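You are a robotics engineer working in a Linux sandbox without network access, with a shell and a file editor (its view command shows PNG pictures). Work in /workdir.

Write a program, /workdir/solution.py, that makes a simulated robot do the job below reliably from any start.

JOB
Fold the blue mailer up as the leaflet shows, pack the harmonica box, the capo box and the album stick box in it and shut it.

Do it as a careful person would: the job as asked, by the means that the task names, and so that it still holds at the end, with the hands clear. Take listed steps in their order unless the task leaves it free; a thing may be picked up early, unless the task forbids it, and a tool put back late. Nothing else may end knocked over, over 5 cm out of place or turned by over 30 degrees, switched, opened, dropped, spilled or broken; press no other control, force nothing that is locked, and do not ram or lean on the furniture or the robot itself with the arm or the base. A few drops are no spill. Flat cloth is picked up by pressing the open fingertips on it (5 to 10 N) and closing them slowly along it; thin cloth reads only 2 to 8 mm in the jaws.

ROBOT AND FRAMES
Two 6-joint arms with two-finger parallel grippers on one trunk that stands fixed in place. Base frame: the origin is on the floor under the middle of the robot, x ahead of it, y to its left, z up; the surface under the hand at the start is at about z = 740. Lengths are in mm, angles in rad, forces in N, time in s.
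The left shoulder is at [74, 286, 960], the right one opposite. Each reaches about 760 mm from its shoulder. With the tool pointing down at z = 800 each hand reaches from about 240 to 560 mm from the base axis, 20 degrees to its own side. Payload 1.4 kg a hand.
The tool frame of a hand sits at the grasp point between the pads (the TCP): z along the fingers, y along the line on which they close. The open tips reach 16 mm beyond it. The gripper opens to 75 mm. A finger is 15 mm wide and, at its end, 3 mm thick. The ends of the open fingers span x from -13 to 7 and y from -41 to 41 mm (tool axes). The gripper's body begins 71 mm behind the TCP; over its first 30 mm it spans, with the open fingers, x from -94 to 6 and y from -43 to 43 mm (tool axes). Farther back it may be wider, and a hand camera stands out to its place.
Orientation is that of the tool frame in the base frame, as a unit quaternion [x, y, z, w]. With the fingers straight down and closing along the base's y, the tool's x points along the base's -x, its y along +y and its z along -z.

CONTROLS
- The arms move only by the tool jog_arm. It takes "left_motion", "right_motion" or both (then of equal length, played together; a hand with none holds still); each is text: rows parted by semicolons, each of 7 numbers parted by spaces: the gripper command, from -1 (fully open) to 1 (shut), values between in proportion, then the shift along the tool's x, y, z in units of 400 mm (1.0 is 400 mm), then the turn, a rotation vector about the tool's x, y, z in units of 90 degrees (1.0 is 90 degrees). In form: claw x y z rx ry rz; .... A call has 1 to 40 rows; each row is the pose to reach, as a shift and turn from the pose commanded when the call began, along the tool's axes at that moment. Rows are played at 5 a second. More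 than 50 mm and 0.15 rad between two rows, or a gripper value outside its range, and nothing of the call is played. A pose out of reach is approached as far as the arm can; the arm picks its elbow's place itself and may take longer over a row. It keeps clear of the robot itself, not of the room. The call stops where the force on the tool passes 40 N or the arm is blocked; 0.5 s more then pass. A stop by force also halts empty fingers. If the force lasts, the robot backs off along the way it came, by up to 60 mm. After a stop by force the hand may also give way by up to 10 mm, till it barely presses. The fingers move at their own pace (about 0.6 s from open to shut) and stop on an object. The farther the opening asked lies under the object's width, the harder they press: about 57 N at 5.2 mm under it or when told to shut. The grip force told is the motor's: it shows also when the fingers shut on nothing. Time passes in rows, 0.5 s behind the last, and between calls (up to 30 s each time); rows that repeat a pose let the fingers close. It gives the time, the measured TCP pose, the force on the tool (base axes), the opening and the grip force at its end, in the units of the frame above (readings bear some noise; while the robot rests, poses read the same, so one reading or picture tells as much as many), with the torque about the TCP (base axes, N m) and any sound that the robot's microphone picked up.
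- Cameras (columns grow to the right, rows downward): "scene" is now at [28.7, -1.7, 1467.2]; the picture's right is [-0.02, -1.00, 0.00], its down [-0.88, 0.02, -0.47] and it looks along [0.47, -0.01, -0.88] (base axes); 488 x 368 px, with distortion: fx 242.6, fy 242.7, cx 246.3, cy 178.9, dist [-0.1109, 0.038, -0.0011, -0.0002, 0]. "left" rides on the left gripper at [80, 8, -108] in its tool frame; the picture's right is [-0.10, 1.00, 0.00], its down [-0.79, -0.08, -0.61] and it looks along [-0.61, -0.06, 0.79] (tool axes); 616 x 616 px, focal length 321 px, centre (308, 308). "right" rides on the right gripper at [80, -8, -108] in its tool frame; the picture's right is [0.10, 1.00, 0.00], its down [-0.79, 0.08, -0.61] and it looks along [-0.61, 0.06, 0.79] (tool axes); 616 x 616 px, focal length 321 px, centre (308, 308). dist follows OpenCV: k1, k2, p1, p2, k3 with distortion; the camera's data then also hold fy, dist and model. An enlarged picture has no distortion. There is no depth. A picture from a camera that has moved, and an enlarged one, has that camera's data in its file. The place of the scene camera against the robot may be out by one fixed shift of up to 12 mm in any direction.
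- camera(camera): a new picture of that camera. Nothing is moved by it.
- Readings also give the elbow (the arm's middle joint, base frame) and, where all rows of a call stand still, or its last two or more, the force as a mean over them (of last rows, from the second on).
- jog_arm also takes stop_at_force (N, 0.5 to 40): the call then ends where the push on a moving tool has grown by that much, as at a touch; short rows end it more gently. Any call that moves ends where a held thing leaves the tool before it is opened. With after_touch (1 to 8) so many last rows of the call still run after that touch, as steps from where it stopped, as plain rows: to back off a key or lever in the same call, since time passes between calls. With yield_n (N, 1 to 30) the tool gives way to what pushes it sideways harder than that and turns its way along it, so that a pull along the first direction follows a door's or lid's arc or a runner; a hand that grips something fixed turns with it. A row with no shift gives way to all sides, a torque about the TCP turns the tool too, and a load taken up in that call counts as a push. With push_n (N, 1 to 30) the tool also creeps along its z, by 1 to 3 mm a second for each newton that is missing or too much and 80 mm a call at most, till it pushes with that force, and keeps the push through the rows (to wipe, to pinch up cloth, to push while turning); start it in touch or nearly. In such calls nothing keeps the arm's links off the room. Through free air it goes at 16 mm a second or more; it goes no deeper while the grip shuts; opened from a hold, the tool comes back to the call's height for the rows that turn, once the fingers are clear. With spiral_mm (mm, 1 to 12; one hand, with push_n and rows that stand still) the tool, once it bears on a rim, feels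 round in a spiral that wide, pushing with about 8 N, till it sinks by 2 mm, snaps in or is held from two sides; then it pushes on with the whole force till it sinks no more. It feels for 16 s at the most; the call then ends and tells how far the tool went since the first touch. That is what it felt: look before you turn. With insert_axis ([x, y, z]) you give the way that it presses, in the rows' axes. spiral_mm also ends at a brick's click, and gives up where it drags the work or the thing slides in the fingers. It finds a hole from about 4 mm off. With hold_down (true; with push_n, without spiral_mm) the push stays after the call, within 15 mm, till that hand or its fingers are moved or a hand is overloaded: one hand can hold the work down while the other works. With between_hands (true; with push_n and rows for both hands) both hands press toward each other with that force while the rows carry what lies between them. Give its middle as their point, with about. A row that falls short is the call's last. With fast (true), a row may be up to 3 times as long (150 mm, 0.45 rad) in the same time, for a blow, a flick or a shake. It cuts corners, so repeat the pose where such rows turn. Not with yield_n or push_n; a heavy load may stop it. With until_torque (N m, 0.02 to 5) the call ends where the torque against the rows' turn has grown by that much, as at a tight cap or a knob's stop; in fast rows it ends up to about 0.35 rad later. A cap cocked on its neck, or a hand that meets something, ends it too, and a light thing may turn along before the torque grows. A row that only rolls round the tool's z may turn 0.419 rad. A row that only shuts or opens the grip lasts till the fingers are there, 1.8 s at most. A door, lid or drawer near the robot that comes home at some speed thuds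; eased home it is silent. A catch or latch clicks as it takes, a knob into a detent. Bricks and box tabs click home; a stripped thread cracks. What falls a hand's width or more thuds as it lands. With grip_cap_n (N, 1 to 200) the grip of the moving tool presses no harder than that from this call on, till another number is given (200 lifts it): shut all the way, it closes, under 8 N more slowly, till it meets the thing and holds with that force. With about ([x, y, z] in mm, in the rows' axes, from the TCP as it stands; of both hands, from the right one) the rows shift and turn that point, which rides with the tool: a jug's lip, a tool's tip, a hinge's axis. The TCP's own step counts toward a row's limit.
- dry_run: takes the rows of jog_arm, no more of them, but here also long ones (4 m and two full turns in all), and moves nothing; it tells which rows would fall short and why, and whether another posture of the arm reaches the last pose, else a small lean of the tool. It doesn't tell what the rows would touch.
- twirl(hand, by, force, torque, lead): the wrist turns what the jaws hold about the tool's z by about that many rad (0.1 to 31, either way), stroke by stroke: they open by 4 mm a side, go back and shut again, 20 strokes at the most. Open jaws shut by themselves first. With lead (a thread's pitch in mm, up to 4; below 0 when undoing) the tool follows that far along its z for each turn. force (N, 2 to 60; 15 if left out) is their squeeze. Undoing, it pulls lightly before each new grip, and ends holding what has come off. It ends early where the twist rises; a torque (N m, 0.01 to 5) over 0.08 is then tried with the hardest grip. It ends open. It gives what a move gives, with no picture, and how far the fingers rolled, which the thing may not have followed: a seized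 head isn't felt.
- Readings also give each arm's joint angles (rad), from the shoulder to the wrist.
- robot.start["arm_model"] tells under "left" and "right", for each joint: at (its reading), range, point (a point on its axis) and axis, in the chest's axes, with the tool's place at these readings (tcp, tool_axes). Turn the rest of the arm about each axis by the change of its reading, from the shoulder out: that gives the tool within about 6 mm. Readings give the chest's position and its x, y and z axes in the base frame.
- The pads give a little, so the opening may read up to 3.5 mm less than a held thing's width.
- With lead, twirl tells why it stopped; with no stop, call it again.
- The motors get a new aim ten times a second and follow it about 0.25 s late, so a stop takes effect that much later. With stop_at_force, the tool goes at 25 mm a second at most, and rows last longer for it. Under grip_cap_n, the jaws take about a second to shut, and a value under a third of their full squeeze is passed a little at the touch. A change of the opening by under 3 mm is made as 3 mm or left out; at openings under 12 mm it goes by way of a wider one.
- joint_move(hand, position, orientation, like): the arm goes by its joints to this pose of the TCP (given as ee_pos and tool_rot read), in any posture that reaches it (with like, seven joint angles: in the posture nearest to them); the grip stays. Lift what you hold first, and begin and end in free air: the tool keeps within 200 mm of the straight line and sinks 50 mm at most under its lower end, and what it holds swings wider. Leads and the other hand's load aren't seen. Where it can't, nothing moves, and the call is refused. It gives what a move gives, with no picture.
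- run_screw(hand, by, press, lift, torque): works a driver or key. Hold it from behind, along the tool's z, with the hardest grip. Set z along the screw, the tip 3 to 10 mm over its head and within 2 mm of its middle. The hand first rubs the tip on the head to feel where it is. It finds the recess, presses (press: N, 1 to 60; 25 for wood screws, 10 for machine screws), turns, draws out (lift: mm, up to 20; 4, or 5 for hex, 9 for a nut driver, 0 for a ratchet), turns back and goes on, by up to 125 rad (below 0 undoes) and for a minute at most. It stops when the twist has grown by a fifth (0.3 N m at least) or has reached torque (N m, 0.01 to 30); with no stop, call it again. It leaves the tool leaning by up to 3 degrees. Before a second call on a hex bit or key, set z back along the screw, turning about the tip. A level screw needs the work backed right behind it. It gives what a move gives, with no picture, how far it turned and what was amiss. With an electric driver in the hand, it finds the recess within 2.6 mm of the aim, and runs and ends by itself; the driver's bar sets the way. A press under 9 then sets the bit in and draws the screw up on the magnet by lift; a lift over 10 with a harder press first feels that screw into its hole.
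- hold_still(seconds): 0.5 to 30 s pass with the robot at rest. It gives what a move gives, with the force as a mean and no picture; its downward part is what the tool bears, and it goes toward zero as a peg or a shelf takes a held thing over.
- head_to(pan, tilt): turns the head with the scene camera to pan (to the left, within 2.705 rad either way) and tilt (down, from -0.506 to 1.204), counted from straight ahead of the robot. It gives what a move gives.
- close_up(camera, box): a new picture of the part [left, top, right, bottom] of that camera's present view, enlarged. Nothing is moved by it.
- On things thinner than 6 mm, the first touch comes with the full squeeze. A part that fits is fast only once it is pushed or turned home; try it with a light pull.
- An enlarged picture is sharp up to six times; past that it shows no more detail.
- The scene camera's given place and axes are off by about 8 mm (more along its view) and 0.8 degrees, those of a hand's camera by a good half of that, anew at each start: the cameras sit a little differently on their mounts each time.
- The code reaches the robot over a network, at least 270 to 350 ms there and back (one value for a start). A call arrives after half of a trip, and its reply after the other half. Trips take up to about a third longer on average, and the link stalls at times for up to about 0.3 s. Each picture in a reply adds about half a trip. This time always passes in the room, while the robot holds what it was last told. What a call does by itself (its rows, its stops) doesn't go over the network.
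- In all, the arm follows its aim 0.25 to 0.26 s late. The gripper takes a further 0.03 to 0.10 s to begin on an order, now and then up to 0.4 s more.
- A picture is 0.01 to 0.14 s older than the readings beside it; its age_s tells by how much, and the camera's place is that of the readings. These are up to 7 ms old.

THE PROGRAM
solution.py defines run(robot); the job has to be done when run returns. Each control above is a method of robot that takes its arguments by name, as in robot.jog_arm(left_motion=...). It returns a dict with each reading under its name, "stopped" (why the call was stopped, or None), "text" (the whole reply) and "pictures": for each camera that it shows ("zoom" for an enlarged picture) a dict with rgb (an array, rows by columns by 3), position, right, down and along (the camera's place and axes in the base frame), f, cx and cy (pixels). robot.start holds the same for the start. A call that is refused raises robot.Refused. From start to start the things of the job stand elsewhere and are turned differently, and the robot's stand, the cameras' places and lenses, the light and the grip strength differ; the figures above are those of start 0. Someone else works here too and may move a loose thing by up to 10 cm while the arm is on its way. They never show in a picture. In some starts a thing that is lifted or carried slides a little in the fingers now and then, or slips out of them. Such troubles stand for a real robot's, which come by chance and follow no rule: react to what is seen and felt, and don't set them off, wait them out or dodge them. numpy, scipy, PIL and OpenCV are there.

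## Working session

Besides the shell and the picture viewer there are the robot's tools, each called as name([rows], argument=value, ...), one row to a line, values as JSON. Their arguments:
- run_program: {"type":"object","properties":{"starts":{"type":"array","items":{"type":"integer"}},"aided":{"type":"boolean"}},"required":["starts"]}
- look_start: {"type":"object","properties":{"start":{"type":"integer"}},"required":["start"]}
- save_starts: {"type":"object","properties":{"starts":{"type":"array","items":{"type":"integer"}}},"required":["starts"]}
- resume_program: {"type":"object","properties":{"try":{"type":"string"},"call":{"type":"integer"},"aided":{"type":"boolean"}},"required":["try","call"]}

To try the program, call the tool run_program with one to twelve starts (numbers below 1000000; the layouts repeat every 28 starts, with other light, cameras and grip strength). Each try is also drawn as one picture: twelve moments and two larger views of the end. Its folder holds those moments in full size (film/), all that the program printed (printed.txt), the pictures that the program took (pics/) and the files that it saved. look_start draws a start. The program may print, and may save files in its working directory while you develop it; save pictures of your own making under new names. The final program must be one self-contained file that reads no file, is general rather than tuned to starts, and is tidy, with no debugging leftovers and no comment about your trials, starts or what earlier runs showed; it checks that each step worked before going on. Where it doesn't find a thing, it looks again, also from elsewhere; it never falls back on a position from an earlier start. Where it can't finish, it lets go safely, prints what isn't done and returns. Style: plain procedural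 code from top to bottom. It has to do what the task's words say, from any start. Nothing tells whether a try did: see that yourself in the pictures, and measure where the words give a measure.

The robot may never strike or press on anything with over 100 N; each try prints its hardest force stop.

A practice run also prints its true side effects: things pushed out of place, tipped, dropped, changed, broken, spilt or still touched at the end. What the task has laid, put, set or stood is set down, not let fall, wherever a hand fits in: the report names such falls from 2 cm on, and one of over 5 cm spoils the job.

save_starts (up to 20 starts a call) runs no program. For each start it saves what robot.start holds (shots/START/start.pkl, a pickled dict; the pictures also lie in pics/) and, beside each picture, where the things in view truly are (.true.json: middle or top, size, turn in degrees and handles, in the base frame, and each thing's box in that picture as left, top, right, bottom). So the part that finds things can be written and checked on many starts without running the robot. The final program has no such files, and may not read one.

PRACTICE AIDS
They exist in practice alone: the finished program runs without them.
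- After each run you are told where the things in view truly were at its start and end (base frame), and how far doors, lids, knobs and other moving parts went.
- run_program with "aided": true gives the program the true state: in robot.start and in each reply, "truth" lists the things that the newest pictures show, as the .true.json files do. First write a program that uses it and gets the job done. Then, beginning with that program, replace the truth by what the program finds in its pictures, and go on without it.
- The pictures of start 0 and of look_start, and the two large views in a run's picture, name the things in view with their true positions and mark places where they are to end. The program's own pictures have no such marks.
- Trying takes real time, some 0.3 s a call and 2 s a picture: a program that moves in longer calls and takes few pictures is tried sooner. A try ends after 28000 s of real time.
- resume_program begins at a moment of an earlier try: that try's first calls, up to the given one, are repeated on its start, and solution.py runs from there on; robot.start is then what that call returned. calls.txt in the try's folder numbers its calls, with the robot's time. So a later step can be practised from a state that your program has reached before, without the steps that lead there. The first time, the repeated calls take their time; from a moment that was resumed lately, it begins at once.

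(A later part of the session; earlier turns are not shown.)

```bash
cd /workdir && cat src/a_arm.py src/g_main.py
```

```text
"""Fold the blue mailer, pack the three boxes and shut it.

Lengths are in mm and angles in degrees unless a name says otherwise.  The mailer's
frame has its origin on the table under the middle of the floor panel, u to the
right along its long side, v toward its back wall and z up.
"""
import cv2
import numpy as np
from scipy.ndimage import map_coordinates
from scipy.optimize import least_squares
from scipy.spatial import cKDTree
from scipy.spatial.distance import cdist
from scipy.spatial.transform import Rotation

TABLE = 740.0
PLATE_FRONT, PLATE_TOP = 165.0, 866.0  # the robot's plate under its shoulders
HANDS = ("left", "right")
SIDE_OF = {"left": -1, "right": 1}
JOINTS = [0, 1, 3, 4, 5, 6]
OPEN = 75.0
TIP = np.array([1.0, 0.0, 16.0])
PALM = np.array([6.0, 0.0, -71.0])
WRIST = np.array([-44.1, 0.0, -166.3])
UP = np.array([0.0, 0.0, 1.0])
STIFFNESS = np.array([80.0, 80.0, 80.0, 12.0, 12.0, 12.0])  # N m per rad
SAG = np.array([0.0, 1.0, 2.1, 7.3, 14.0, 2.0]) / 1000  # rad per N m, beyond the readings
PLAY = np.array([7, 22, 13, 12, 12, 11]) / 1000  # rad by which friction holds each joint back
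BACKLASH = np.array([2.9, 1.3, 0.4, 0.3, 0.3, 1.1]) / 1000  # rad
PARKED = np.array([-0.65, 0.15, 1.6, 1.3, 1.57, -0.5])
STATE = {}


class Trouble(Exception):
    """A step of the job could not be done."""


# ---------------------------------------------------------------- geometry

def unit(v):
    v = np.asarray(v, float)
    return v / np.linalg.norm(v)


def spin(vector):
    """Rotation matrix of a rotation vector in radians."""
    return cv2.Rodrigues(np.asarray(vector, float))[0]


def spin_of(matrix):
    """Rotation vector of a rotation matrix."""
    return Rotation.from_matrix(matrix).as_rotvec()


def turn(axis, degrees):
    return spin(unit(axis) * np.radians(degrees))


def sin(degrees):
    return np.sin(np.radians(degrees))


def cos(degrees):
    return np.cos(np.radians(degrees))


def axes(pointing, closing):
    """Tool axes with the fingers along `pointing` and the jaws closing along `closing`."""
    z = unit(pointing)
    y = unit(np.asarray(closing, float) - z * np.dot(closing, z))
    return np.column_stack([np.cross(y, z), y, z])


# ---------------------------------------------------------------- the arms

def call(name, **arguments):
    reply = getattr(STATE["robot"], name)(**arguments)
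    if "left_ee_pos" in reply:
        STATE["reading"] = reply
        STATE["clicks"] += sum(line.count("click") for line in reply["text"].splitlines() if line.startswith("heard"))
    return reply


def attempt(action):
    """Do something; gives what went wrong, or None."""
    try:
        return action()
    except (Trouble, STATE["robot"].Refused) as trouble:
        return trouble


def motors(hand):
    return np.array(STATE["reading"][hand + "_joint angles"])[JOINTS]


def joints(hand):
    return motors(hand) - BACKLASH * STATE[hand]["way"]


def opening(hand):
    return STATE["reading"][hand + "_opening"]


def set_up_arm(hand, start):
    model = start["arm_model"][hand]
    chest = np.array(start["chest position"])
    axis = np.array(model["axis"])[JOINTS]
    arm = STATE[hand] = {
        "at": np.array(model["at"])[JOINTS],
        "range": np.array(model["range"])[JOINTS],
        "point": np.array(model["point"])[JOINTS] + chest,
        "axis": axis / np.linalg.norm(axis, axis=1)[:, None],
        "tcp": np.array(model["tcp"]) + chest,
        "tool": Rotation.from_matrix(np.array(model["tool_axes"]).T).as_matrix(),
        "errors": np.zeros(18),
        "usual": np.array([PLAY, np.zeros(6)]),
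        "play": PLAY,
        "bias": np.zeros(6),
        "way": np.zeros(6),
        "grip": OPEN,
        "force": np.zeros(3),
        "lags": [],
        "presses with": TIP,
    }
    arm.update(goal=motors(hand), sent=motors(hand))


def chain(hand, q):
    """Tool pose, joint points and joint axes as the motors' readings give them."""
    arm = STATE[hand]
    rotation, shift, points, directions = np.eye(3), np.zeros(3), [], []
    for point, axis, angle in zip(arm["point"], arm["axis"], q - arm["at"]):
        points.append(rotation @ point + shift)
        directions.append(rotation @ axis)
        step = spin(axis * angle)
        shift = shift + rotation @ (point - step @ point)
        rotation = rotation @ step
    return rotation @ arm["tcp"] + shift, rotation @ arm["tool"], np.array(points), np.array(directions)


def true_chain(hand, q, errors=None):
    """The same with the arm's sag and its calibrated joint offsets and mounting error."""
    errors = STATE[hand]["errors"] if errors is None else errors
    p, tool, points, directions = chain(hand, q + errors[:6])
    arms = 1.2 * (p + tool @ [-35, 0, -110] - points)  # kg mm about each joint
    arms[1:3] += 0.95 * points[3] + 0.45 * points[2] - 1.4 * points[1:3]
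    arms[1] += 0.6 * (points[2] - points[1])
    sag = (SAG * 0.00981 * (arms[:, 0] * directions[:, 1] - arms[:, 1] * directions[:, 0]))[:, None] * directions
    p, tool = p + np.cross(sag, p - points).sum(0), spin(sag.sum(0)) @ tool
    lean, foot = spin(errors[9:12]), points[0]
    return (lean @ (p - foot) + foot + errors[6:9], lean @ tool,
            (points - foot) @ lean.T + foot + errors[6:9], directions @ lean.T)


def pose(hand):
    """Where the tool is now."""
    return true_chain(hand, joints(hand))[:2]


def aim(hand):
    """Where the tool was last asked to be."""
    return true_chain(hand, STATE[hand]["goal"])[:2]


def rough_angles(hand, p, tool):
    """Joint angles for arrays of tool poses in closed form, and how many mm of reach they leave to spare."""
    arm, side = STATE[hand], SIDE_OF[hand]
    x, y, z = (p + tool @ WRIST - arm["errors"][6:9] - arm["point"][0]).T
    azimuth = np.arctan2(y, x)
    pitch, yaw, roll = (Rotation.from_rotvec(-azimuth[:, None] * UP) * Rotation.from_matrix(tool)).as_euler("YXZ").T
    pitch %= 2 * np.pi
    out, high = np.hypot(x, y) - 20 - 74 * np.sin(pitch), z - 41 - 74 * np.cos(pitch)
    span = np.hypot(out, high)
    bend = np.arccos(np.clip((span ** 2 - 264 ** 2 - 252.2 ** 2) / (2 * 264 * 252.2), -1, 0.99))
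    shoulder = np.arctan2(out, high) - np.arctan2(252.2 * np.sin(bend), 264 + 252.2 * np.cos(bend))
    q = np.column_stack([side * azimuth, shoulder, bend + 0.24, pitch - shoulder - bend - 0.24,
                         np.pi / 2 + side * yaw, side * roll]) - arm["errors"][:6]
    to_limits = np.minimum(q - arm["range"][:, 0], arm["range"][:, 1] - q).min(1)
    return q, np.minimum(514 - span, 150 * (to_limits - 0.04))


def solve(hand, p, tool, q=None, margin=0.04):
    """Joint angles for a tool pose, and by how many mm they miss it."""
    low, high = STATE[hand]["range"].T + [[margin], [-margin]]
    low[2] = 0.33
    q = np.clip(rough_angles(hand, p[None], tool[None])[0][0] if q is None else q, low, high)
    for _ in range(40):
        at, now, points, directions = true_chain(hand, q)
        miss = np.r_[p - at, 100 * spin_of(tool @ now.T)]
        if np.linalg.norm(miss) < 0.05:
            break
        jacobian = np.vstack([np.cross(directions, at - points).T, 100 * directions.T])
        step = np.linalg.solve(jacobian.T @ jacobian + 20 * np.eye(6), jacobian.T @ miss)
        free = ~(((q <= low) & (step < 0)) | ((q >= high) & (step > 0)))
        if not free.all():
            jacobian = jacobian * free
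            step = np.linalg.solve(jacobian.T @ jacobian + 20 * np.eye(6), jacobian.T @ miss)
        if np.abs(step).max() < 1e-4:
            break
        q = np.clip(q + step * min(1, 0.4 / np.abs(step).max()), low, high)
    return q, np.linalg.norm(miss)


def swing(hand, q):
    """Go by the joints; this also tells the robot's own aim afresh."""
    arm = STATE[hand]
    p, tool = chain(hand, q)[:2]
    call("joint_move", hand=hand, position=p.tolist(),
         orientation=Rotation.from_matrix(tool).as_quat().tolist(), like=np.insert(q, 2, 0).tolist())
    arm.update(goal=q.copy(), sent=q.copy(), way=np.zeros(6), force=np.zeros(3))


def take_up_aims(reply, moving):
    """After a call that was cut short, start afresh from where the arms are; a hand that held on presses again."""
    for hand in HANDS:
        if "commanded pose is now the measured one" in reply["text"]:
            STATE[hand].update(sent=motors(hand), way=np.zeros(6))
            if hand in moving:
                STATE[hand].update(goal=joints(hand), force=np.zeros(3))
        elif hand in moving:
            swing(hand, motors(hand))
    for hand in HANDS:
        arm = STATE[hand]
        if hand not in moving and arm["force"].any():
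            play({hand: [(arm["goal"], arm["grip"], arm["force"])]})


def in_short_steps(aims):
    """Aims of (joint angles, opening) for one hand or both, with as many put between them as a row's limits need."""
    aims = {hand: [(STATE[hand]["sent"], None), *part] for hand, part in aims.items()}
    rows = {hand: [] for hand in aims}
    for k in range(1, len(next(iter(aims.values())))):
        parts = 1
        for hand in aims:
            (p0, tool0), (p1, tool1) = (chain(hand, aims[hand][i][0])[:2] for i in (k - 1, k))
            need = max(np.linalg.norm(p1 - p0) / 44, np.linalg.norm(spin_of(tool0.T @ tool1)) / 0.135)
            parts = max(parts, int(np.ceil(need)))
        for hand in aims:
            (q0, _), (q1, grip) = aims[hand][k - 1:k + 1]
            rows[hand] += [(q0 + (q1 - q0) * (i + 1) / parts, grip) for i in range(parts)]
    return rows


def send(aims, **options):
    """Play aims of (joint angles, opening) for one hand or both; True if all were played."""
    rows = in_short_steps(aims)
    count = len(next(iter(rows.values())))
    for first in range(0, count, 40):
        motions = {}
        for hand, part in rows.items():
            p0, tool0 = chain(hand, STATE[hand]["sent"])[:2]
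            lines = []
            for q, grip in part[first:first + 40]:
                p, tool = chain(hand, q)[:2]
                row = [1 - 2 * grip / OPEN, *(tool0.T @ (p - p0) / 400), *(spin_of(tool0.T @ tool) / (np.pi / 2))]
                lines.append(" ".join("%.5f" % x for x in row))
            motions[hand + "_motion"] = ";".join(lines)
            STATE[hand].update(sent=q, grip=grip)
        reply = call("jog_arm", **motions, **options)
        if reply["stopped"] or "out of reach" in reply["text"]:
            take_up_aims(reply, rows)
            return False
    return True


def levers(hand, q):
    """How far the point that presses goes for each radian of each joint, and the joints' axes."""
    p, tool, points, directions = true_chain(hand, q)
    return np.cross(directions, p + tool @ STATE[hand]["presses with"] - points), directions


def strain(hand, q, force):
    """How far the joints' aims must lie beyond them for the fingertips to give this force.

    The force is cut down where the tool would trail its aim so far that the arm counts as blocked.
    """
    if not force.any():
        return np.zeros(6)
    lever, directions = levers(hand, q)
    give = lever @ force / 1000 / STIFFNESS
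    trails = np.linalg.norm(give @ lever) - 2.2 * np.linalg.norm(force)
    return give * min(1, 0.27 / np.linalg.norm(give @ directions), 54 / max(trails, 1))


def play(paths, rest=2, **options):
    """Follow paths of (joint angles, opening, force), leading each joint by its friction play."""
    aims = {hand: [] for hand in paths}
    for hand, path in paths.items():
        arm = STATE[hand]
        for q, grip, force in path:
            way = np.clip(arm["way"] + (q - arm["goal"]) / 0.002, -1, 1)
            led = q + strain(hand, q, force) + way * arm["play"] + arm["bias"]
            aims[hand].append((np.clip(led, arm["range"][:, 0] + 0.01, arm["range"][:, 1] - 0.01), grip))
            arm.update(goal=q, way=way, force=force)
    return send({hand: part + part[-1:] * rest for hand, part in aims.items()}, **options)


def move(left=None, right=None, step=35.0, rest=2, **options):
    """Go in straight lines through waypoints (place, axes, opening, force); None keeps a value."""
    ways = {hand: way if isinstance(way, list) else [way]
            for hand, way in zip(HANDS, (left, right)) if way is not None}
    last = {hand: (*aim(hand), STATE[hand]["grip"], STATE[hand]["force"]) for hand in ways}
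    angles = {hand: STATE[hand]["goal"] for hand in ways}
    paths = {hand: [] for hand in ways}
    for k in range(max(len(way) for way in ways.values())):
        ahead, count = {}, 1
        for hand, way in ways.items():
            given = (*way[min(k, len(way) - 1)], None, None, None)
            ahead[hand] = [old if new is None else new for old, new in zip(last[hand], given)]
            shift = np.linalg.norm(ahead[hand][0] - last[hand][0])
            twist = np.linalg.norm(spin_of(last[hand][1].T @ ahead[hand][1]))
            press = np.linalg.norm(ahead[hand][3] - last[hand][3])
            count = max(count, int(np.ceil(max(shift / step, twist / 0.115, press / 4) - 0.02)))
        for hand in ways:
            (p0, tool0, _, force0), (p1, tool1, grip, force1) = last[hand], ahead[hand]
            twist = spin_of(tool0.T @ tool1)
            for share in np.arange(1, count + 1) / count:
                angles[hand], miss = solve(hand, p0 + (p1 - p0) * share, tool0 @ spin(twist * share), angles[hand])
                STATE["miss"] = max(STATE.get("miss", 0), miss)
                paths[hand].append((angles[hand], min(grip, OPEN), force0 + (force1 - force0) * share))
        last = ahead
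    return play(paths, rest, **options)


def lack(hand):
    """How far the fingertips are short of their aim."""
    (p, tool), (p_aim, tool_aim) = pose(hand), aim(hand)
    return p_aim - p + (tool_aim - tool) @ TIP


def follow(most=8.0, level=False, **ways):
    """Go through waypoints against a resistance, adding the force that it turns out to need.

    `most` limits that force; with `level` the push downward is left as it is given.
    """
    mask = np.array([1, 1, not level])
    extra = {hand: np.zeros(3) for hand in ways}
    for stage in zip(*ways.values()):
        if not move(**{hand: (*w[:3], w[3] + extra[hand]) for hand, w in zip(ways, stage)}, step=14, rest=1):
            return False
        for hand in ways:
            lever = levers(hand, STATE[hand]["goal"])[0]
            give = lever.T @ (lever / STIFFNESS[:, None]) / 1000
            extra[hand] += 0.7 * mask * np.linalg.solve(give + 0.5 * np.eye(3), mask * lack(hand))
            extra[hand] *= min(1, most / (np.linalg.norm(extra[hand]) + 1e-9))
    return True


def travel(left=None, right=None, rest=2):
    """Go by the joints to (joint angles, opening), both hands together."""
    goals = {hand: goal for hand, goal in zip(HANDS, (left, right)) if goal is not None}
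    for hand in goals:
        STATE[hand]["play"], STATE[hand]["bias"] = STATE[hand]["usual"].copy()
    count = 1 + int(max(np.abs(q - STATE[hand]["goal"]).max() for hand, (q, _) in goals.items()) / 0.09)
    return play({hand: [(STATE[hand]["goal"] + (q - STATE[hand]["goal"]) * (i + 1) / count, grip, np.zeros(3))
                        for i in range(count)] for hand, (q, grip) in goals.items()}, rest)


def settle(*hands, within=1.0, tries=3):
    """In free air, work off what the tools still lack of their aims, and lead the joints that much more from here on."""
    for tried in range(tries + 1):
        rows = {}
        for hand in hands:
            arm = STATE[hand]
            short = np.clip(arm["goal"] - joints(hand), -0.02, 0.02)
            arm["play"] = np.clip(arm["play"] + arm["way"] * short / 2, 0, 0.05)
            arm["bias"] = np.clip(arm["bias"] + np.abs(arm["way"]) * short / 2, -0.03, 0.03)
            if np.linalg.norm(lack(hand)) > within and tried < tries:
                arm["way"] = np.where(np.abs(short) > 0.0015, np.sign(short), arm["way"])
                led = arm["goal"] + arm["way"] * arm["play"] + arm["bias"]
                rows[hand] = [(np.clip(led, arm["range"][:, 0] + 0.01, arm["range"][:, 1] - 0.01), arm["grip"])] * 3
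        if not rows:
            return
        send(rows)
        hands = list(rows)


def note_lag(hand):
    """Learn the joints' friction play from where a free move has come to rest."""
    arm = STATE[hand]
    arm["lags"].append((arm["way"].copy(), arm["sent"] - joints(hand)))
    way, lag = (np.array(column) for column in zip(*arm["lags"]))
    for j in range(6):
        used = (np.abs(way[:, j]) > 0.99) & (np.abs(lag[:, j] - way[:, j] * PLAY[j]) < 0.02)
        rows = np.vstack([np.column_stack([way[used, j], np.ones(used.sum())]), [[0.5, 0], [0, 0.7]]])
        fit = np.linalg.lstsq(rows, np.r_[lag[used, j], 0.5 * PLAY[j], 0], rcond=None)[0]
        arm["usual"][:, j] = np.clip(fit, [0, -0.012], [0.04, 0.012])


# ---------------------------------------------------------------- the job

WORK_AT = {"right": np.array([420.0, 170.0, -85.0]), "left": np.array([435.0, 90.0, -92.0])}


def far_from(goal, by=10):
    return np.abs((goal - STATE["mailer"]) * [1, 1, 3]).max() > by


def give_first_bends():
    """Loosen the panels that are lifted later, sliding the blank to where the hands reach them."""
    needs = {name: lambda poses, name=name: np.max(list(ways_to_loosen(poses, name).values()), axis=0) for name in FLIPS}
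    needs["back"] = lambda poses: np.minimum(spare_to_lift_back_wall(poses), np.maximum(*(spare_for_inner_wall(poses, h) for h in HANDS)))
    shifts, slid = dict.fromkeys(FLIPS, 1.0), 0
    for _ in range(24):
        look(*(name for name in FLIPS if fold(name)))
        left = [name for name in FLIPS if fold(name) < 9]
        ready = [name for name in left if needs[name](STATE["mailer"][None])[0] > 0]
        for jobs in filter(None, (left + ["back"], ready, left, left[:1] + ["back"], left[:1])):
            goal, spare = choose_pose([needs[job] for job in jobs])
            if spare > 0:
                break
        here = min(need(STATE["mailer"][None])[0] for need in (room_to_spare, *(needs[job] for job in jobs)))
        if here < 4 and spare > here + 4 + 3 * slid and far_from(goal, 7) and slid < 3:
            slide_flat(goal, SLIDE_SPOTS)
            park(*HANDS)
            slid += 1
        elif not left:
            return
        else:
            shifts[jobs[0]] = loosen(jobs[0], shifts[jobs[0]])
            slid = 0
    raise Trouble("the panels did not keep a first bend")


def overbent(name, aim, least, step, most):
    """Fold with `step`, farther each time, till the fold keeps at least this angle."""
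    for top in np.minimum(aim + np.arange(3) * 7, most):
        if fold(name) >= least:
            return
        step(top)
        look(name)
    if fold(name) < least - 8:
        raise Trouble(f"the {name} fold does not stay")


def stand_where(*needs, liked=WORK_AT["right"]):
    """Carry the mailer by an inner wall to where there is room for these needs."""
    def carriable(poses):
        spares = np.array([spare_for_inner_wall(poses, hand) for hand in HANDS])
        return np.r_[np.inf, np.minimum(spares[:, 1:], spares[:, :1]).max(0) + 5]

    for _ in range(3):
        goal = choose_pose([carriable, *needs], liked)[0]
        if not far_from(goal):
            return
        carry_by_side(goal)
        look()


def fold_walls():
    def front(poses):
        return np.min([spare_for_front_wall(poses), *(spare_for_hold(poses, hand) for hand in HANDS)], axis=0)

    def lift_back(top):
        if fold("back") < 15:
            give_first_bends()
        lift_back_wall(top)

    def raise_back(top):
        together = choose_pose([spare_for_back_wall, front], WORK_AT["right"])[1] > 0
        stand_where(spare_for_back_wall, *([front] if together else []))
        raise_back_wall(top)

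    def raise_front(top):
        stand_where(front)
        raise_front_wall(top)

    overbent("back", 92, 42, lift_back, 98)
    if fold("front") < 50:
        overbent("back", 150, 78, raise_back, 156)
    overbent("front", 140, 76, raise_front, 150)
    stand_where(lambda poses: spare_for_hold(poses, "right"), liked=None)


def fold_ears(hand):
    for end in ("back", "front"):
        def step(top):
            hold_with(other(hand), lambda poses: spare_for_ears(poses, hand), WORK_AT[hand])
            fold_ear(hand, end, top)

        overbent(f"{hand} {end} ear", 140, 79, step, 150)


def lock_side(hand):
    def hold():
        hold_with(other(hand), lambda poses: spare_for_side(poses, hand), WORK_AT[hand])

    parts = [f"{hand} {part}" for part in ("outer", "top", "inner")]
    hold()
    if hand == "right" and fold("back") < 85:
        right_back_wall()
    for top in (-14, -24, -34):
        if hand == "left" and fold("left wing") > 6:
            flatten_wing(top)
            look("left wing")
    for _ in range(5):
        if fold(hand + " outer") < 30:
            raise_side(hand)
            look(hand + " outer", hand + " inner")
        elif roll_side(hand):
            STATE["folds"].update(dict.fromkeys([*parts, hand + " front ear", hand + " back ear"], 90))
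            return
        else:
            STATE["folds"].update(zip(parts, (51, 37, 77)))
            look(hand + " outer")
        hold()
    raise Trouble(f"the {hand} side's tabs did not click home")


def pack():
    """Put each box into its berth, and look whether it is there."""
    STATE["packing"] = True
    for _ in range(14):
        park(*HANDS)
        look()
        left = unpacked()
        if not left:
            return
        let_hold_go()
        lying = {name: box for name in left if (box := search_table(name))}
        if not lying:
            continue
        name, box = next(iter(lying.items()))
        if spare_for_packing(STATE["mailer"][None], name, box)[0] < 2:
            needs = [lambda poses, name=name: spare_for_packing(poses, name, lying[name]) for name in lying]
            needs = needs if choose_pose(needs)[1] > 4 else needs[:1]
            if far_from(choose_pose(needs)[0]):
                hold_with("right", lambda poses: np.min([need(poses) for need in needs], axis=0))
                let_hold_go()
                look()
        sighted = sight_box(name, box)
        if sighted and pick_box(*sighted):
            place_box(name, sighted[0])
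        STATE.pop("set down at", None)
    raise Trouble(f"the {left[0]} box did not get into the mailer")


def fold_wings():
    for hand in HANDS:
        def step(top):
            hold_with(other(hand), lambda poses: spare_for_wing(poses, hand), WORK_AT[hand])
            fold_wing(hand, top)

        overbent(hand + " wing", 156, 86, step, 166)


def shut():
    def spare(poses):
        return np.minimum(spare_for_flap(poses), np.maximum(*(spare_for_lid(poses, hand) for hand in HANDS)))

    if fold("lid") < 15:
        hold_with("left", spare)
        let_hold_go()
        look()
        overbent("flap", 108, 52, fold_flap, 114)
    for _ in range(4):
        if HALF_SHUT < fold("lid") <= TUCKED:
            raise Trouble("the lid's flap has stayed outside")
        shut_lid(max(HANDS, key=lambda hand: spare_for_lid(STATE["mailer"][None], hand)[0]))
        see_lid()
        if fold("lid") > 88:
            return
        if fold("lid") <= TUCKED:
            look("flap")
    raise Trouble("the lid does not stay shut")


def let_go():
    """Set down what is held, open the hands and take them out of the way."""
    if "set down at" in STATE and opening("right") > 10:
        spot = (*STATE.pop("set down at"), None)
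        travel_clear({"right": (solve("right", *raised(spot, OVER_WING)[:2])[0], STATE["right"]["grip"])}, 0)
        move(right=[raised(spot, 20), raised(spot, 0)], step=12)
        move(right=(None, None, OPEN), rest=4)
    let_hold_go()
    for hand in HANDS:
        if np.abs(STATE[hand]["goal"] - PARKED).max() > 0.05:
            move(**{hand: (None, None, min(opening(hand) + 15, OPEN), np.zeros(3))}, rest=3)
            rise(hand)
            park(hand)
    if "tones" in STATE:
        look()


STEPS = [
    ("finding the flat mailer", survey),
    ("raising the front and back walls", fold_walls),
    ("folding the left ears in", lambda: fold_ears("left")),
    ("folding the right ears in", lambda: fold_ears("right")),
    ("locking the right side", lambda: lock_side("right")),
    ("locking the left side", lambda: lock_side("left")),
    ("packing the boxes", pack),
    ("folding the lid's wings", fold_wings),
    ("shutting the lid", shut),
]


def run(robot):
    begin(robot)
    for done, (_, step) in enumerate(STEPS):
        for _ in range(3):
            trouble = attempt(step)
            if trouble is None:
                break
            attempt(let_go)
        else:
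            print(f"Stopped: {trouble}. Not done: " + ", ".join(name for name, _ in STEPS[done:]) + ".")
            return
    print("The mailer is folded, packed and shut.")
```

```bash
cd /workdir && cat src/bb_look.py && sed -n 1,110p src/b_see.py
```

```text
# ---------------------------------------------------------------- seeing how far the mailer is folded

def cut_edges(name):
    """For each edge of a panel's outline, whether it is cut and not a crease."""
    outline = np.array(PANELS[name][3], float)
    cut = np.ones(len(outline), bool)
    for other, (parent, crease, out, _) in PANELS.items():
        if parent is not None and name in (parent, other):
            on = np.abs((outline - crease) @ out) < 2.8
            cut &= ~(on & np.roll(on, -1))
    return cut


CUT = {name: cut_edges(name) for name in PANELS}
FACES = {name: np.array([[(u, v, h) for u, v in panel[3]] for h in (-CARD / 2, CARD / 2)]) for name, panel in PANELS.items()}


def fold(name):
    return STATE["folds"].get(name, 0.0)


def tucked_in(name):
    """Whether a panel has gone inside others."""
    if name.endswith("ear"):
        return fold(name.split()[0] + " top") > 80
    return (name.endswith("wing") or name == "flap") and fold("lid") > 80


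def corners():
    """The corners of all panels in the mailer's frame."""
    return np.vstack([folded(name, FACES[name][0], STATE["folds"]) for name in PANELS])


def fixed_point(pixels):
    return np.round(np.clip(pixels - 0.5, -2000, 2000) * 16).astype(np.int32)


def paint(view):
    """How blue the picture would be with the mailer at its pose and folds."""
    drawn = []
    for name in PANELS:
        if not tucked_in(name):
            faces = place(folded(name, FACES[name], STATE["folds"]))
            far = np.linalg.norm(faces.mean(1) - view["at"], axis=1)
            drawn.append((far[0] + 500 * (faces[..., 2].max() < TABLE + 8), name, faces, far.argmin()))
    image = np.zeros(view["rgb"].shape[:2], np.uint8)
    for _, name, faces, near in sorted(drawn, key=lambda entry: -entry[0]):
        pixels = fixed_point(project(view, faces.reshape(-1, 3))).reshape(2, -1, 2)
        for k, cut in enumerate(CUT[name]):
            quad = pixels[[0, 0, 1, 1], np.array([k, k + 1, k + 1, k]) % len(CUT[name])]
            cv2.fillConvexPoly(image, quad, 30 if cut else 255, cv2.LINE_AA, 4)
        cv2.fillConvexPoly(image, pixels[near], 255, cv2.LINE_AA, 4)
    return image.astype(np.float32) / 255


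def arm_balls(hand, q, grip):
    """Centres and radii of balls that cover an arm from its shoulder to the fingertips."""
    p, tool, points, directions = true_chain(hand, q)
    wrist, half = p + tool @ WRIST, grip / 2
    rods = [(points[1], points[2], 50), (points[2], points[3], 58), (points[3], wrist, 40),
            (wrist, wrist - SIDE_OF[hand] * 70 * directions[4], 40), (wrist, p + tool @ [-44, 0, -100], 36)]
    parts = [([0, 0, -128], [80, 0, -128], 10), ([92, -8, -125], [92, 8, -125], 23)]
    for s in (-1, 1):
        tip = [1, s * (half + 1), 12]
        parts += [(tip, [0, s * (half + 14), -62], 9), (tip, [-70, s * (half + 12), -62], 9),
                  ([-22, s * (half + 8), -36], [-30, s * (half + 10), -62], 18), ([-6, s * 38, -79], [-84, s * 38, -79], 22)]
    rods += [(p + tool @ a, p + tool @ b, radius) for a, b, radius in parts]
    balls = np.array([(*(a + (b - a) * share), radius) for a, b, radius in rods
                      for share in np.linspace(0, 1, 2 + int(1.5 * np.linalg.norm(b - a) / radius))])
    return balls[:, :3], balls[:, 3]


def clear_of_arms(view):
    """1 where the picture shows no arm, else 0."""
    mask = np.ones(view["rgb"].shape[:2], np.float32)
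    for hand in HANDS:
        centres, radii = arm_balls(hand, joints(hand), opening(hand))
        depths = (centres - view["at"]) @ view["axes"][:, 2]
        for pixel, radius, depth in zip(fixed_point(project(view, centres)), radii, depths):
            if depth > 40:
                cv2.circle(mask, pixel.tolist(), int(16 * (radius + 7) * view["f"] / depth), 0, -1, shift=4)
    return mask


def card_in(view):
    """How much like the blue card each pixel of a scene picture is, and where that can be trusted."""
    size, (low, high) = view["rgb"].shape[1::-1], STATE["tones"]
    rays = np.dstack([*np.meshgrid(*((np.arange(n) + 0.5 - view[c]) / view["f"] for n, c in zip(size, ("cx", "cy")))),
                      np.ones(size[::-1])])
    pixels = project(STATE["scene"], view["at"] + rays.reshape(-1, 3) @ view["axes"].T).reshape(*size[::-1], 2)
    behind = cv2.remap(STATE["behind"], pixels.astype(np.float32) - 0.5, None, cv2.INTER_LINEAR, borderValue=1)
    low = np.maximum(low, behind + 0.03)
    likeness = np.clip((blueness(view["rgb"]) - low) / np.maximum(high - low, 0.05), 0, 1)
    # Next to bright wood, shaded card looks smaller than it is; the red alone tells how they mix at an edge.
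    red, window = cv2.GaussianBlur(view["rgb"][..., 0].astype(np.float32), (0, 0), 0.8), np.ones((5, 5))
    least, most = (part(likeness.astype(np.float32), window) for part in (cv2.erode, cv2.dilate))
    share = (cv2.dilate(red, window) - red + 2) / (cv2.morphologyEx(red, cv2.MORPH_GRADIENT, window) + 4)
    trusted = (clear_of_arms(view) * (high - low > 0.06)).astype(np.float32)
    trusted[hull_mask(view, [(x, y, PLATE_TOP) for x in (0, PLATE_FRONT + 6) for y in (-500, 500)])] = 0
    if STATE.get("packing"):
        trusted[hull_mask(view, place([(u, v, z) for u in (-88, 88) for v in (-40, 55) for z in (12, 24)]))] = 0
    return least + (most - least) * share, trusted


def fit_mailer(view, ranges, slack):
    """Fit the pose and the folds named in `ranges` to a picture; gives the mismatch in mm along the outline.

    Each range is (lowest, highest) angle to be tried; `slack` is how many mm the pose may be off.
    """
    seen, weight = card_in(view)
    scale = view["f"] / np.linalg.norm(place([0, 0, 0]) - view["at"])
    expected = np.r_[STATE["mailer"], [fold(name) for name in ranges]]
    limits = np.reshape(list(ranges.values()), (-1, 2))
    spread = np.r_[slack, slack, slack / 2, (limits[:, 1] - limits[:, 0]) / 2]

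    def gaps(values, blur):
        STATE["mailer"] = values[:3]
        STATE["folds"].update(zip(ranges, values[3:]))
        picture = cv2.GaussianBlur((paint(view) - seen) * weight, (0, 0), blur * scale)[::2, ::2].ravel() / scale
        return np.r_[picture, (values - expected) / spread]

    def refine(values, blurs):
        for blur in blurs:
            steps = np.diag(np.r_[0.7, 0.7, 0.4, np.ones(len(ranges))])
            slopes = np.array([(gaps(values + d, blur) - gaps(values - d, blur)) / (2 * d.sum()) for d in steps])
            values = values - np.clip(np.linalg.solve(slopes @ slopes.T, slopes @ gaps(values, blur)), -spread, spread)
            values[3:] = np.clip(values[3:], limits[:, 0] - 6, limits[:, 1] + 6)
        return values

    def scan(values, blur):
        for k, (low, high) in enumerate(ranges.values(), 3):
            trials = np.tile(values, (2 + int((high - low) / 3), 1))
            trials[:, k] = np.linspace(low, high, len(trials))
            values = min([values, *trials], key=lambda trial: (gaps(trial, blur) ** 2).sum())
        return values

    values = refine(scan(expected, 3), (max(slack / 3, 3), max(slack / 5, 2.5), 2))
    gaps(refine(scan(values, 1.5), (1.5, 1, 1)), 1)
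    model = paint(view)
    rim = cv2.morphologyEx(model, cv2.MORPH_GRADIENT, np.ones((3, 3))) * weight
    wrong = cv2.erode((np.abs(model - seen) > 0.6) * weight, np.ones((3, 3)))
    return 2 * wrong.sum() / (rim.sum() + 1) / scale


def search_mailer(view):
    """Set the mailer's pose to where its shape best covers the blue, within 13 cm and 30 degrees."""
    seen, weight = card_in(view)
    evidence, start = (2 * seen - 1) * weight, STATE["mailer"]
    for reach, step, twist in ((120, 30, 12), (20, 10, 5)):
        def cover(pose):
            STATE["mailer"] = pose
            return (paint(view) * evidence).sum()

        shifts = np.arange(-reach, reach + 1, step)
        start = max((start + (x, y, twist * k) for x in shifts for y in shifts for k in range(-2, 3)), key=cover)
    STATE["mailer"] = start


def loose(name):
    """Whether a fold has been begun and may still move."""
    if name in ("front", "back"):
        return fold(name) > 5 and min(fold(side + " top") for side in HANDS) < 80
    if name.split()[-1] in ("outer", "top", "inner"):
        return fold(name) > 5 and fold(name.split()[0] + " top") < 80
    return fold(name) < 80 if name == "lid" else fold(name) > 5 and not tucked_in(name)


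def view_of_mailer(margin):
    points = place(corners())
    return scene_view(np.vstack([points + (x * margin, y * margin, 0) for x in (-1, 1) for y in (-1, 1)]))


def look(*doubtful):
    """See where the mailer is and how it is folded; the `doubtful` folds may lie anywhere up to a little past their aim."""
    walls = {"back": 22, "front": 16, "lid": 7}
    plays = {name: walls.get(name, 6) for name in PANELS if loose(name)}
    ranges = {name: (fold(name) - play, fold(name) + play) for name, play in plays.items()}
    ranges.update({name: (-5, fold(name) + 25) for name in doubtful})
    before = STATE["mailer"], dict(STATE["folds"])
    for margin in (35, 150, 150):
        STATE["mailer"], STATE["folds"] = before[0], dict(before[1])
        view = view_of_mailer(margin)
        if margin > 50:
            search_mailer(view)
        if fit_mailer(view, ranges, 12) < 2.5:
            STATE["folds"].update({name: before[1][name] for name in plays if name not in (*walls, *doubtful)})
            return
        park(*(hand for hand in HANDS if not STATE[hand]["force"].any()))
    STATE["mailer"], STATE["folds"] = before
    raise Trouble("the mailer is not seen as it should be")


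# ---------------------------------------------------------------- cameras

# Free edges of the flat blank's right half, as runs of (u, v) with the card on their left.
BLANK_EDGES = [
    [(11, -131.8), (100.5, -131.8)],
    [(100.5, -130), (130, -127.7), (154.4, -114), (154.4, -66)],
    [(156, -60.2), (176.6, -60.2)],
    [(176.6, -56.3), (253.3, -53), (253.3, -43)],
    [(253.3, -18), (253.3, 18)],
    [(253.3, 43), (253.3, 53), (176.6, 56.4)],
    [(176.6, 60.3), (156, 60.3)],
    [(154.4, 66), (154.4, 114.3), (130, 128.1), (115, 129.4)],
    [(125.8, 145.2), (135.9, 154.2), (145.6, 166.6), (155, 181.6), (155, 215.7), (92.3, 238.4)],
    [(87.2, 247), (87.2, 288)],
    [(64, 310.9), (0, 310.9)],
]
GRAIN, CORNER, CELLS = 4.0, np.array([-100.0, -800.0]), (300, 400)  # the grid on which the table is mapped
CAMERA_AT = {"left": np.array([80.0, 8.0, -108.0]), "right": np.array([80.0, -8.0, -108.0])}


def view_of(picture):
    """A camera as a dict with its place, its axes as columns, and its lens."""
    view = {key: picture[key] for key in ("rgb", "f", "cx", "cy", "fy", "dist") if key in picture}
    columns = np.column_stack([picture["right"], picture["down"], picture["along"]])
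    view.update(at=np.array(picture["position"], float), axes=Rotation.from_matrix(columns).as_matrix())
    return view


def project(view, points):
    x, y, depth = ((np.atleast_2d(points) - view["at"]) @ view["axes"]).T
    depth = np.maximum(depth, 1e-3)
    x, y = x / depth, y / depth
    if "dist" in view:
        k1, k2, p1, p2, k3 = view["dist"]
        r2 = x * x + y * y
        scale = 1 + k1 * r2 + k2 * r2 ** 2 + k3 * r2 ** 3
        x, y = (x * scale + 2 * p1 * x * y + p2 * (r2 + 2 * x * x),
                y * scale + p1 * (r2 + 2 * y * y) + 2 * p2 * x * y)
    return np.column_stack([view["cx"] + view["f"] * x, view["cy"] + view.get("fy", view["f"]) * y])


def nudged(view, change):
    return dict(view, at=view["at"] + change[:3], axes=spin(change[3:]) @ view["axes"])


def scene_view(points=None):
    """A picture of the scene camera, enlarged round these points if any are given."""
    if points is None:
        picture = call("camera", camera="scene")["pictures"]["scene"]
    else:
        pixels = project(STATE["scene"], points)
        low, high = pixels.min(0) - 4, pixels.max(0) + 4
        size = STATE["scene_size"]
        half = np.clip(((high - low) / size).max(), 1 / 6, 1) * size / 2
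        middle = np.clip((low + high) / 2, half, size - half)
        box = np.round(np.r_[middle - half, middle + half]).astype(int)
        picture = call("close_up", camera="scene", box=box.tolist())["pictures"]["zoom"]
    return dict(view_of(picture), at=STATE["scene"]["at"], axes=STATE["scene"]["axes"])


def hand_camera(hand, q, errors=None):
    """Place and axes of a hand's camera at these joint angles."""
    errors = STATE[hand]["errors"] if errors is None else errors
    p, tool = true_chain(hand, q, errors)[:2]
    at, looks = STATE[hand]["camera"]
    return p + tool @ (at + errors[12:15]), tool @ spin(errors[15:18]) @ looks


def hand_view(hand):
    view = view_of(call("camera", camera=hand)["pictures"][hand])
    view["at"], view["axes"] = hand_camera(hand, joints(hand))
    view["hand"], view["joints"], view["opening"] = hand, joints(hand), opening(hand)
    return view


def blueness(rgb):
    soft = cv2.GaussianBlur(rgb.astype(np.float32), (0, 0), 0.8)
    return (soft[..., 2] - soft[..., 0]) / (soft[..., 2] + soft[..., 0] + 12)


def from_above(view, image, height):
    """An image laid out on the table's grid at a level plane: rows along x and columns along y."""
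    points = np.dstack([CORNER + GRAIN * np.indices(CELLS).transpose(1, 2, 0), np.full(CELLS, height)])
    pixels = project(view, points.reshape(-1, 3)).reshape(*CELLS, 2) - 0.5
    return cv2.remap(image, np.clip(pixels, -9, 9999).astype(np.float32), None, cv2.INTER_LINEAR)


def fill(image, corners, value):
    """Fill a polygon whose corners are given as (column, row)."""
    cv2.fillPoly(image, [np.round(np.clip(corners, -2000, 2000) * 16).astype(np.int32)], value, shift=4)
    return image


def hull_mask(view, points):
    """The part of a picture that the body spanned by these points covers."""
    hull = cv2.convexHull(project(view, points).astype(np.float32))[:, 0]
    return fill(np.zeros(view["rgb"].shape[:2], np.uint8), hull - 0.5, 1) > 0


def grown(mask, by):
    """A mask grown by so many pixels, or shrunk if `by` is below zero."""
    disc = cv2.getStructuringElement(cv2.MORPH_ELLIPSE, (2 * abs(by) + 1,) * 2)
    return (cv2.dilate if by > 0 else cv2.erode)(mask.astype(np.uint8), disc) > 0


def place(points):
    """From the mailer's frame to the room."""
    x, y, yaw = STATE["mailer"]
```

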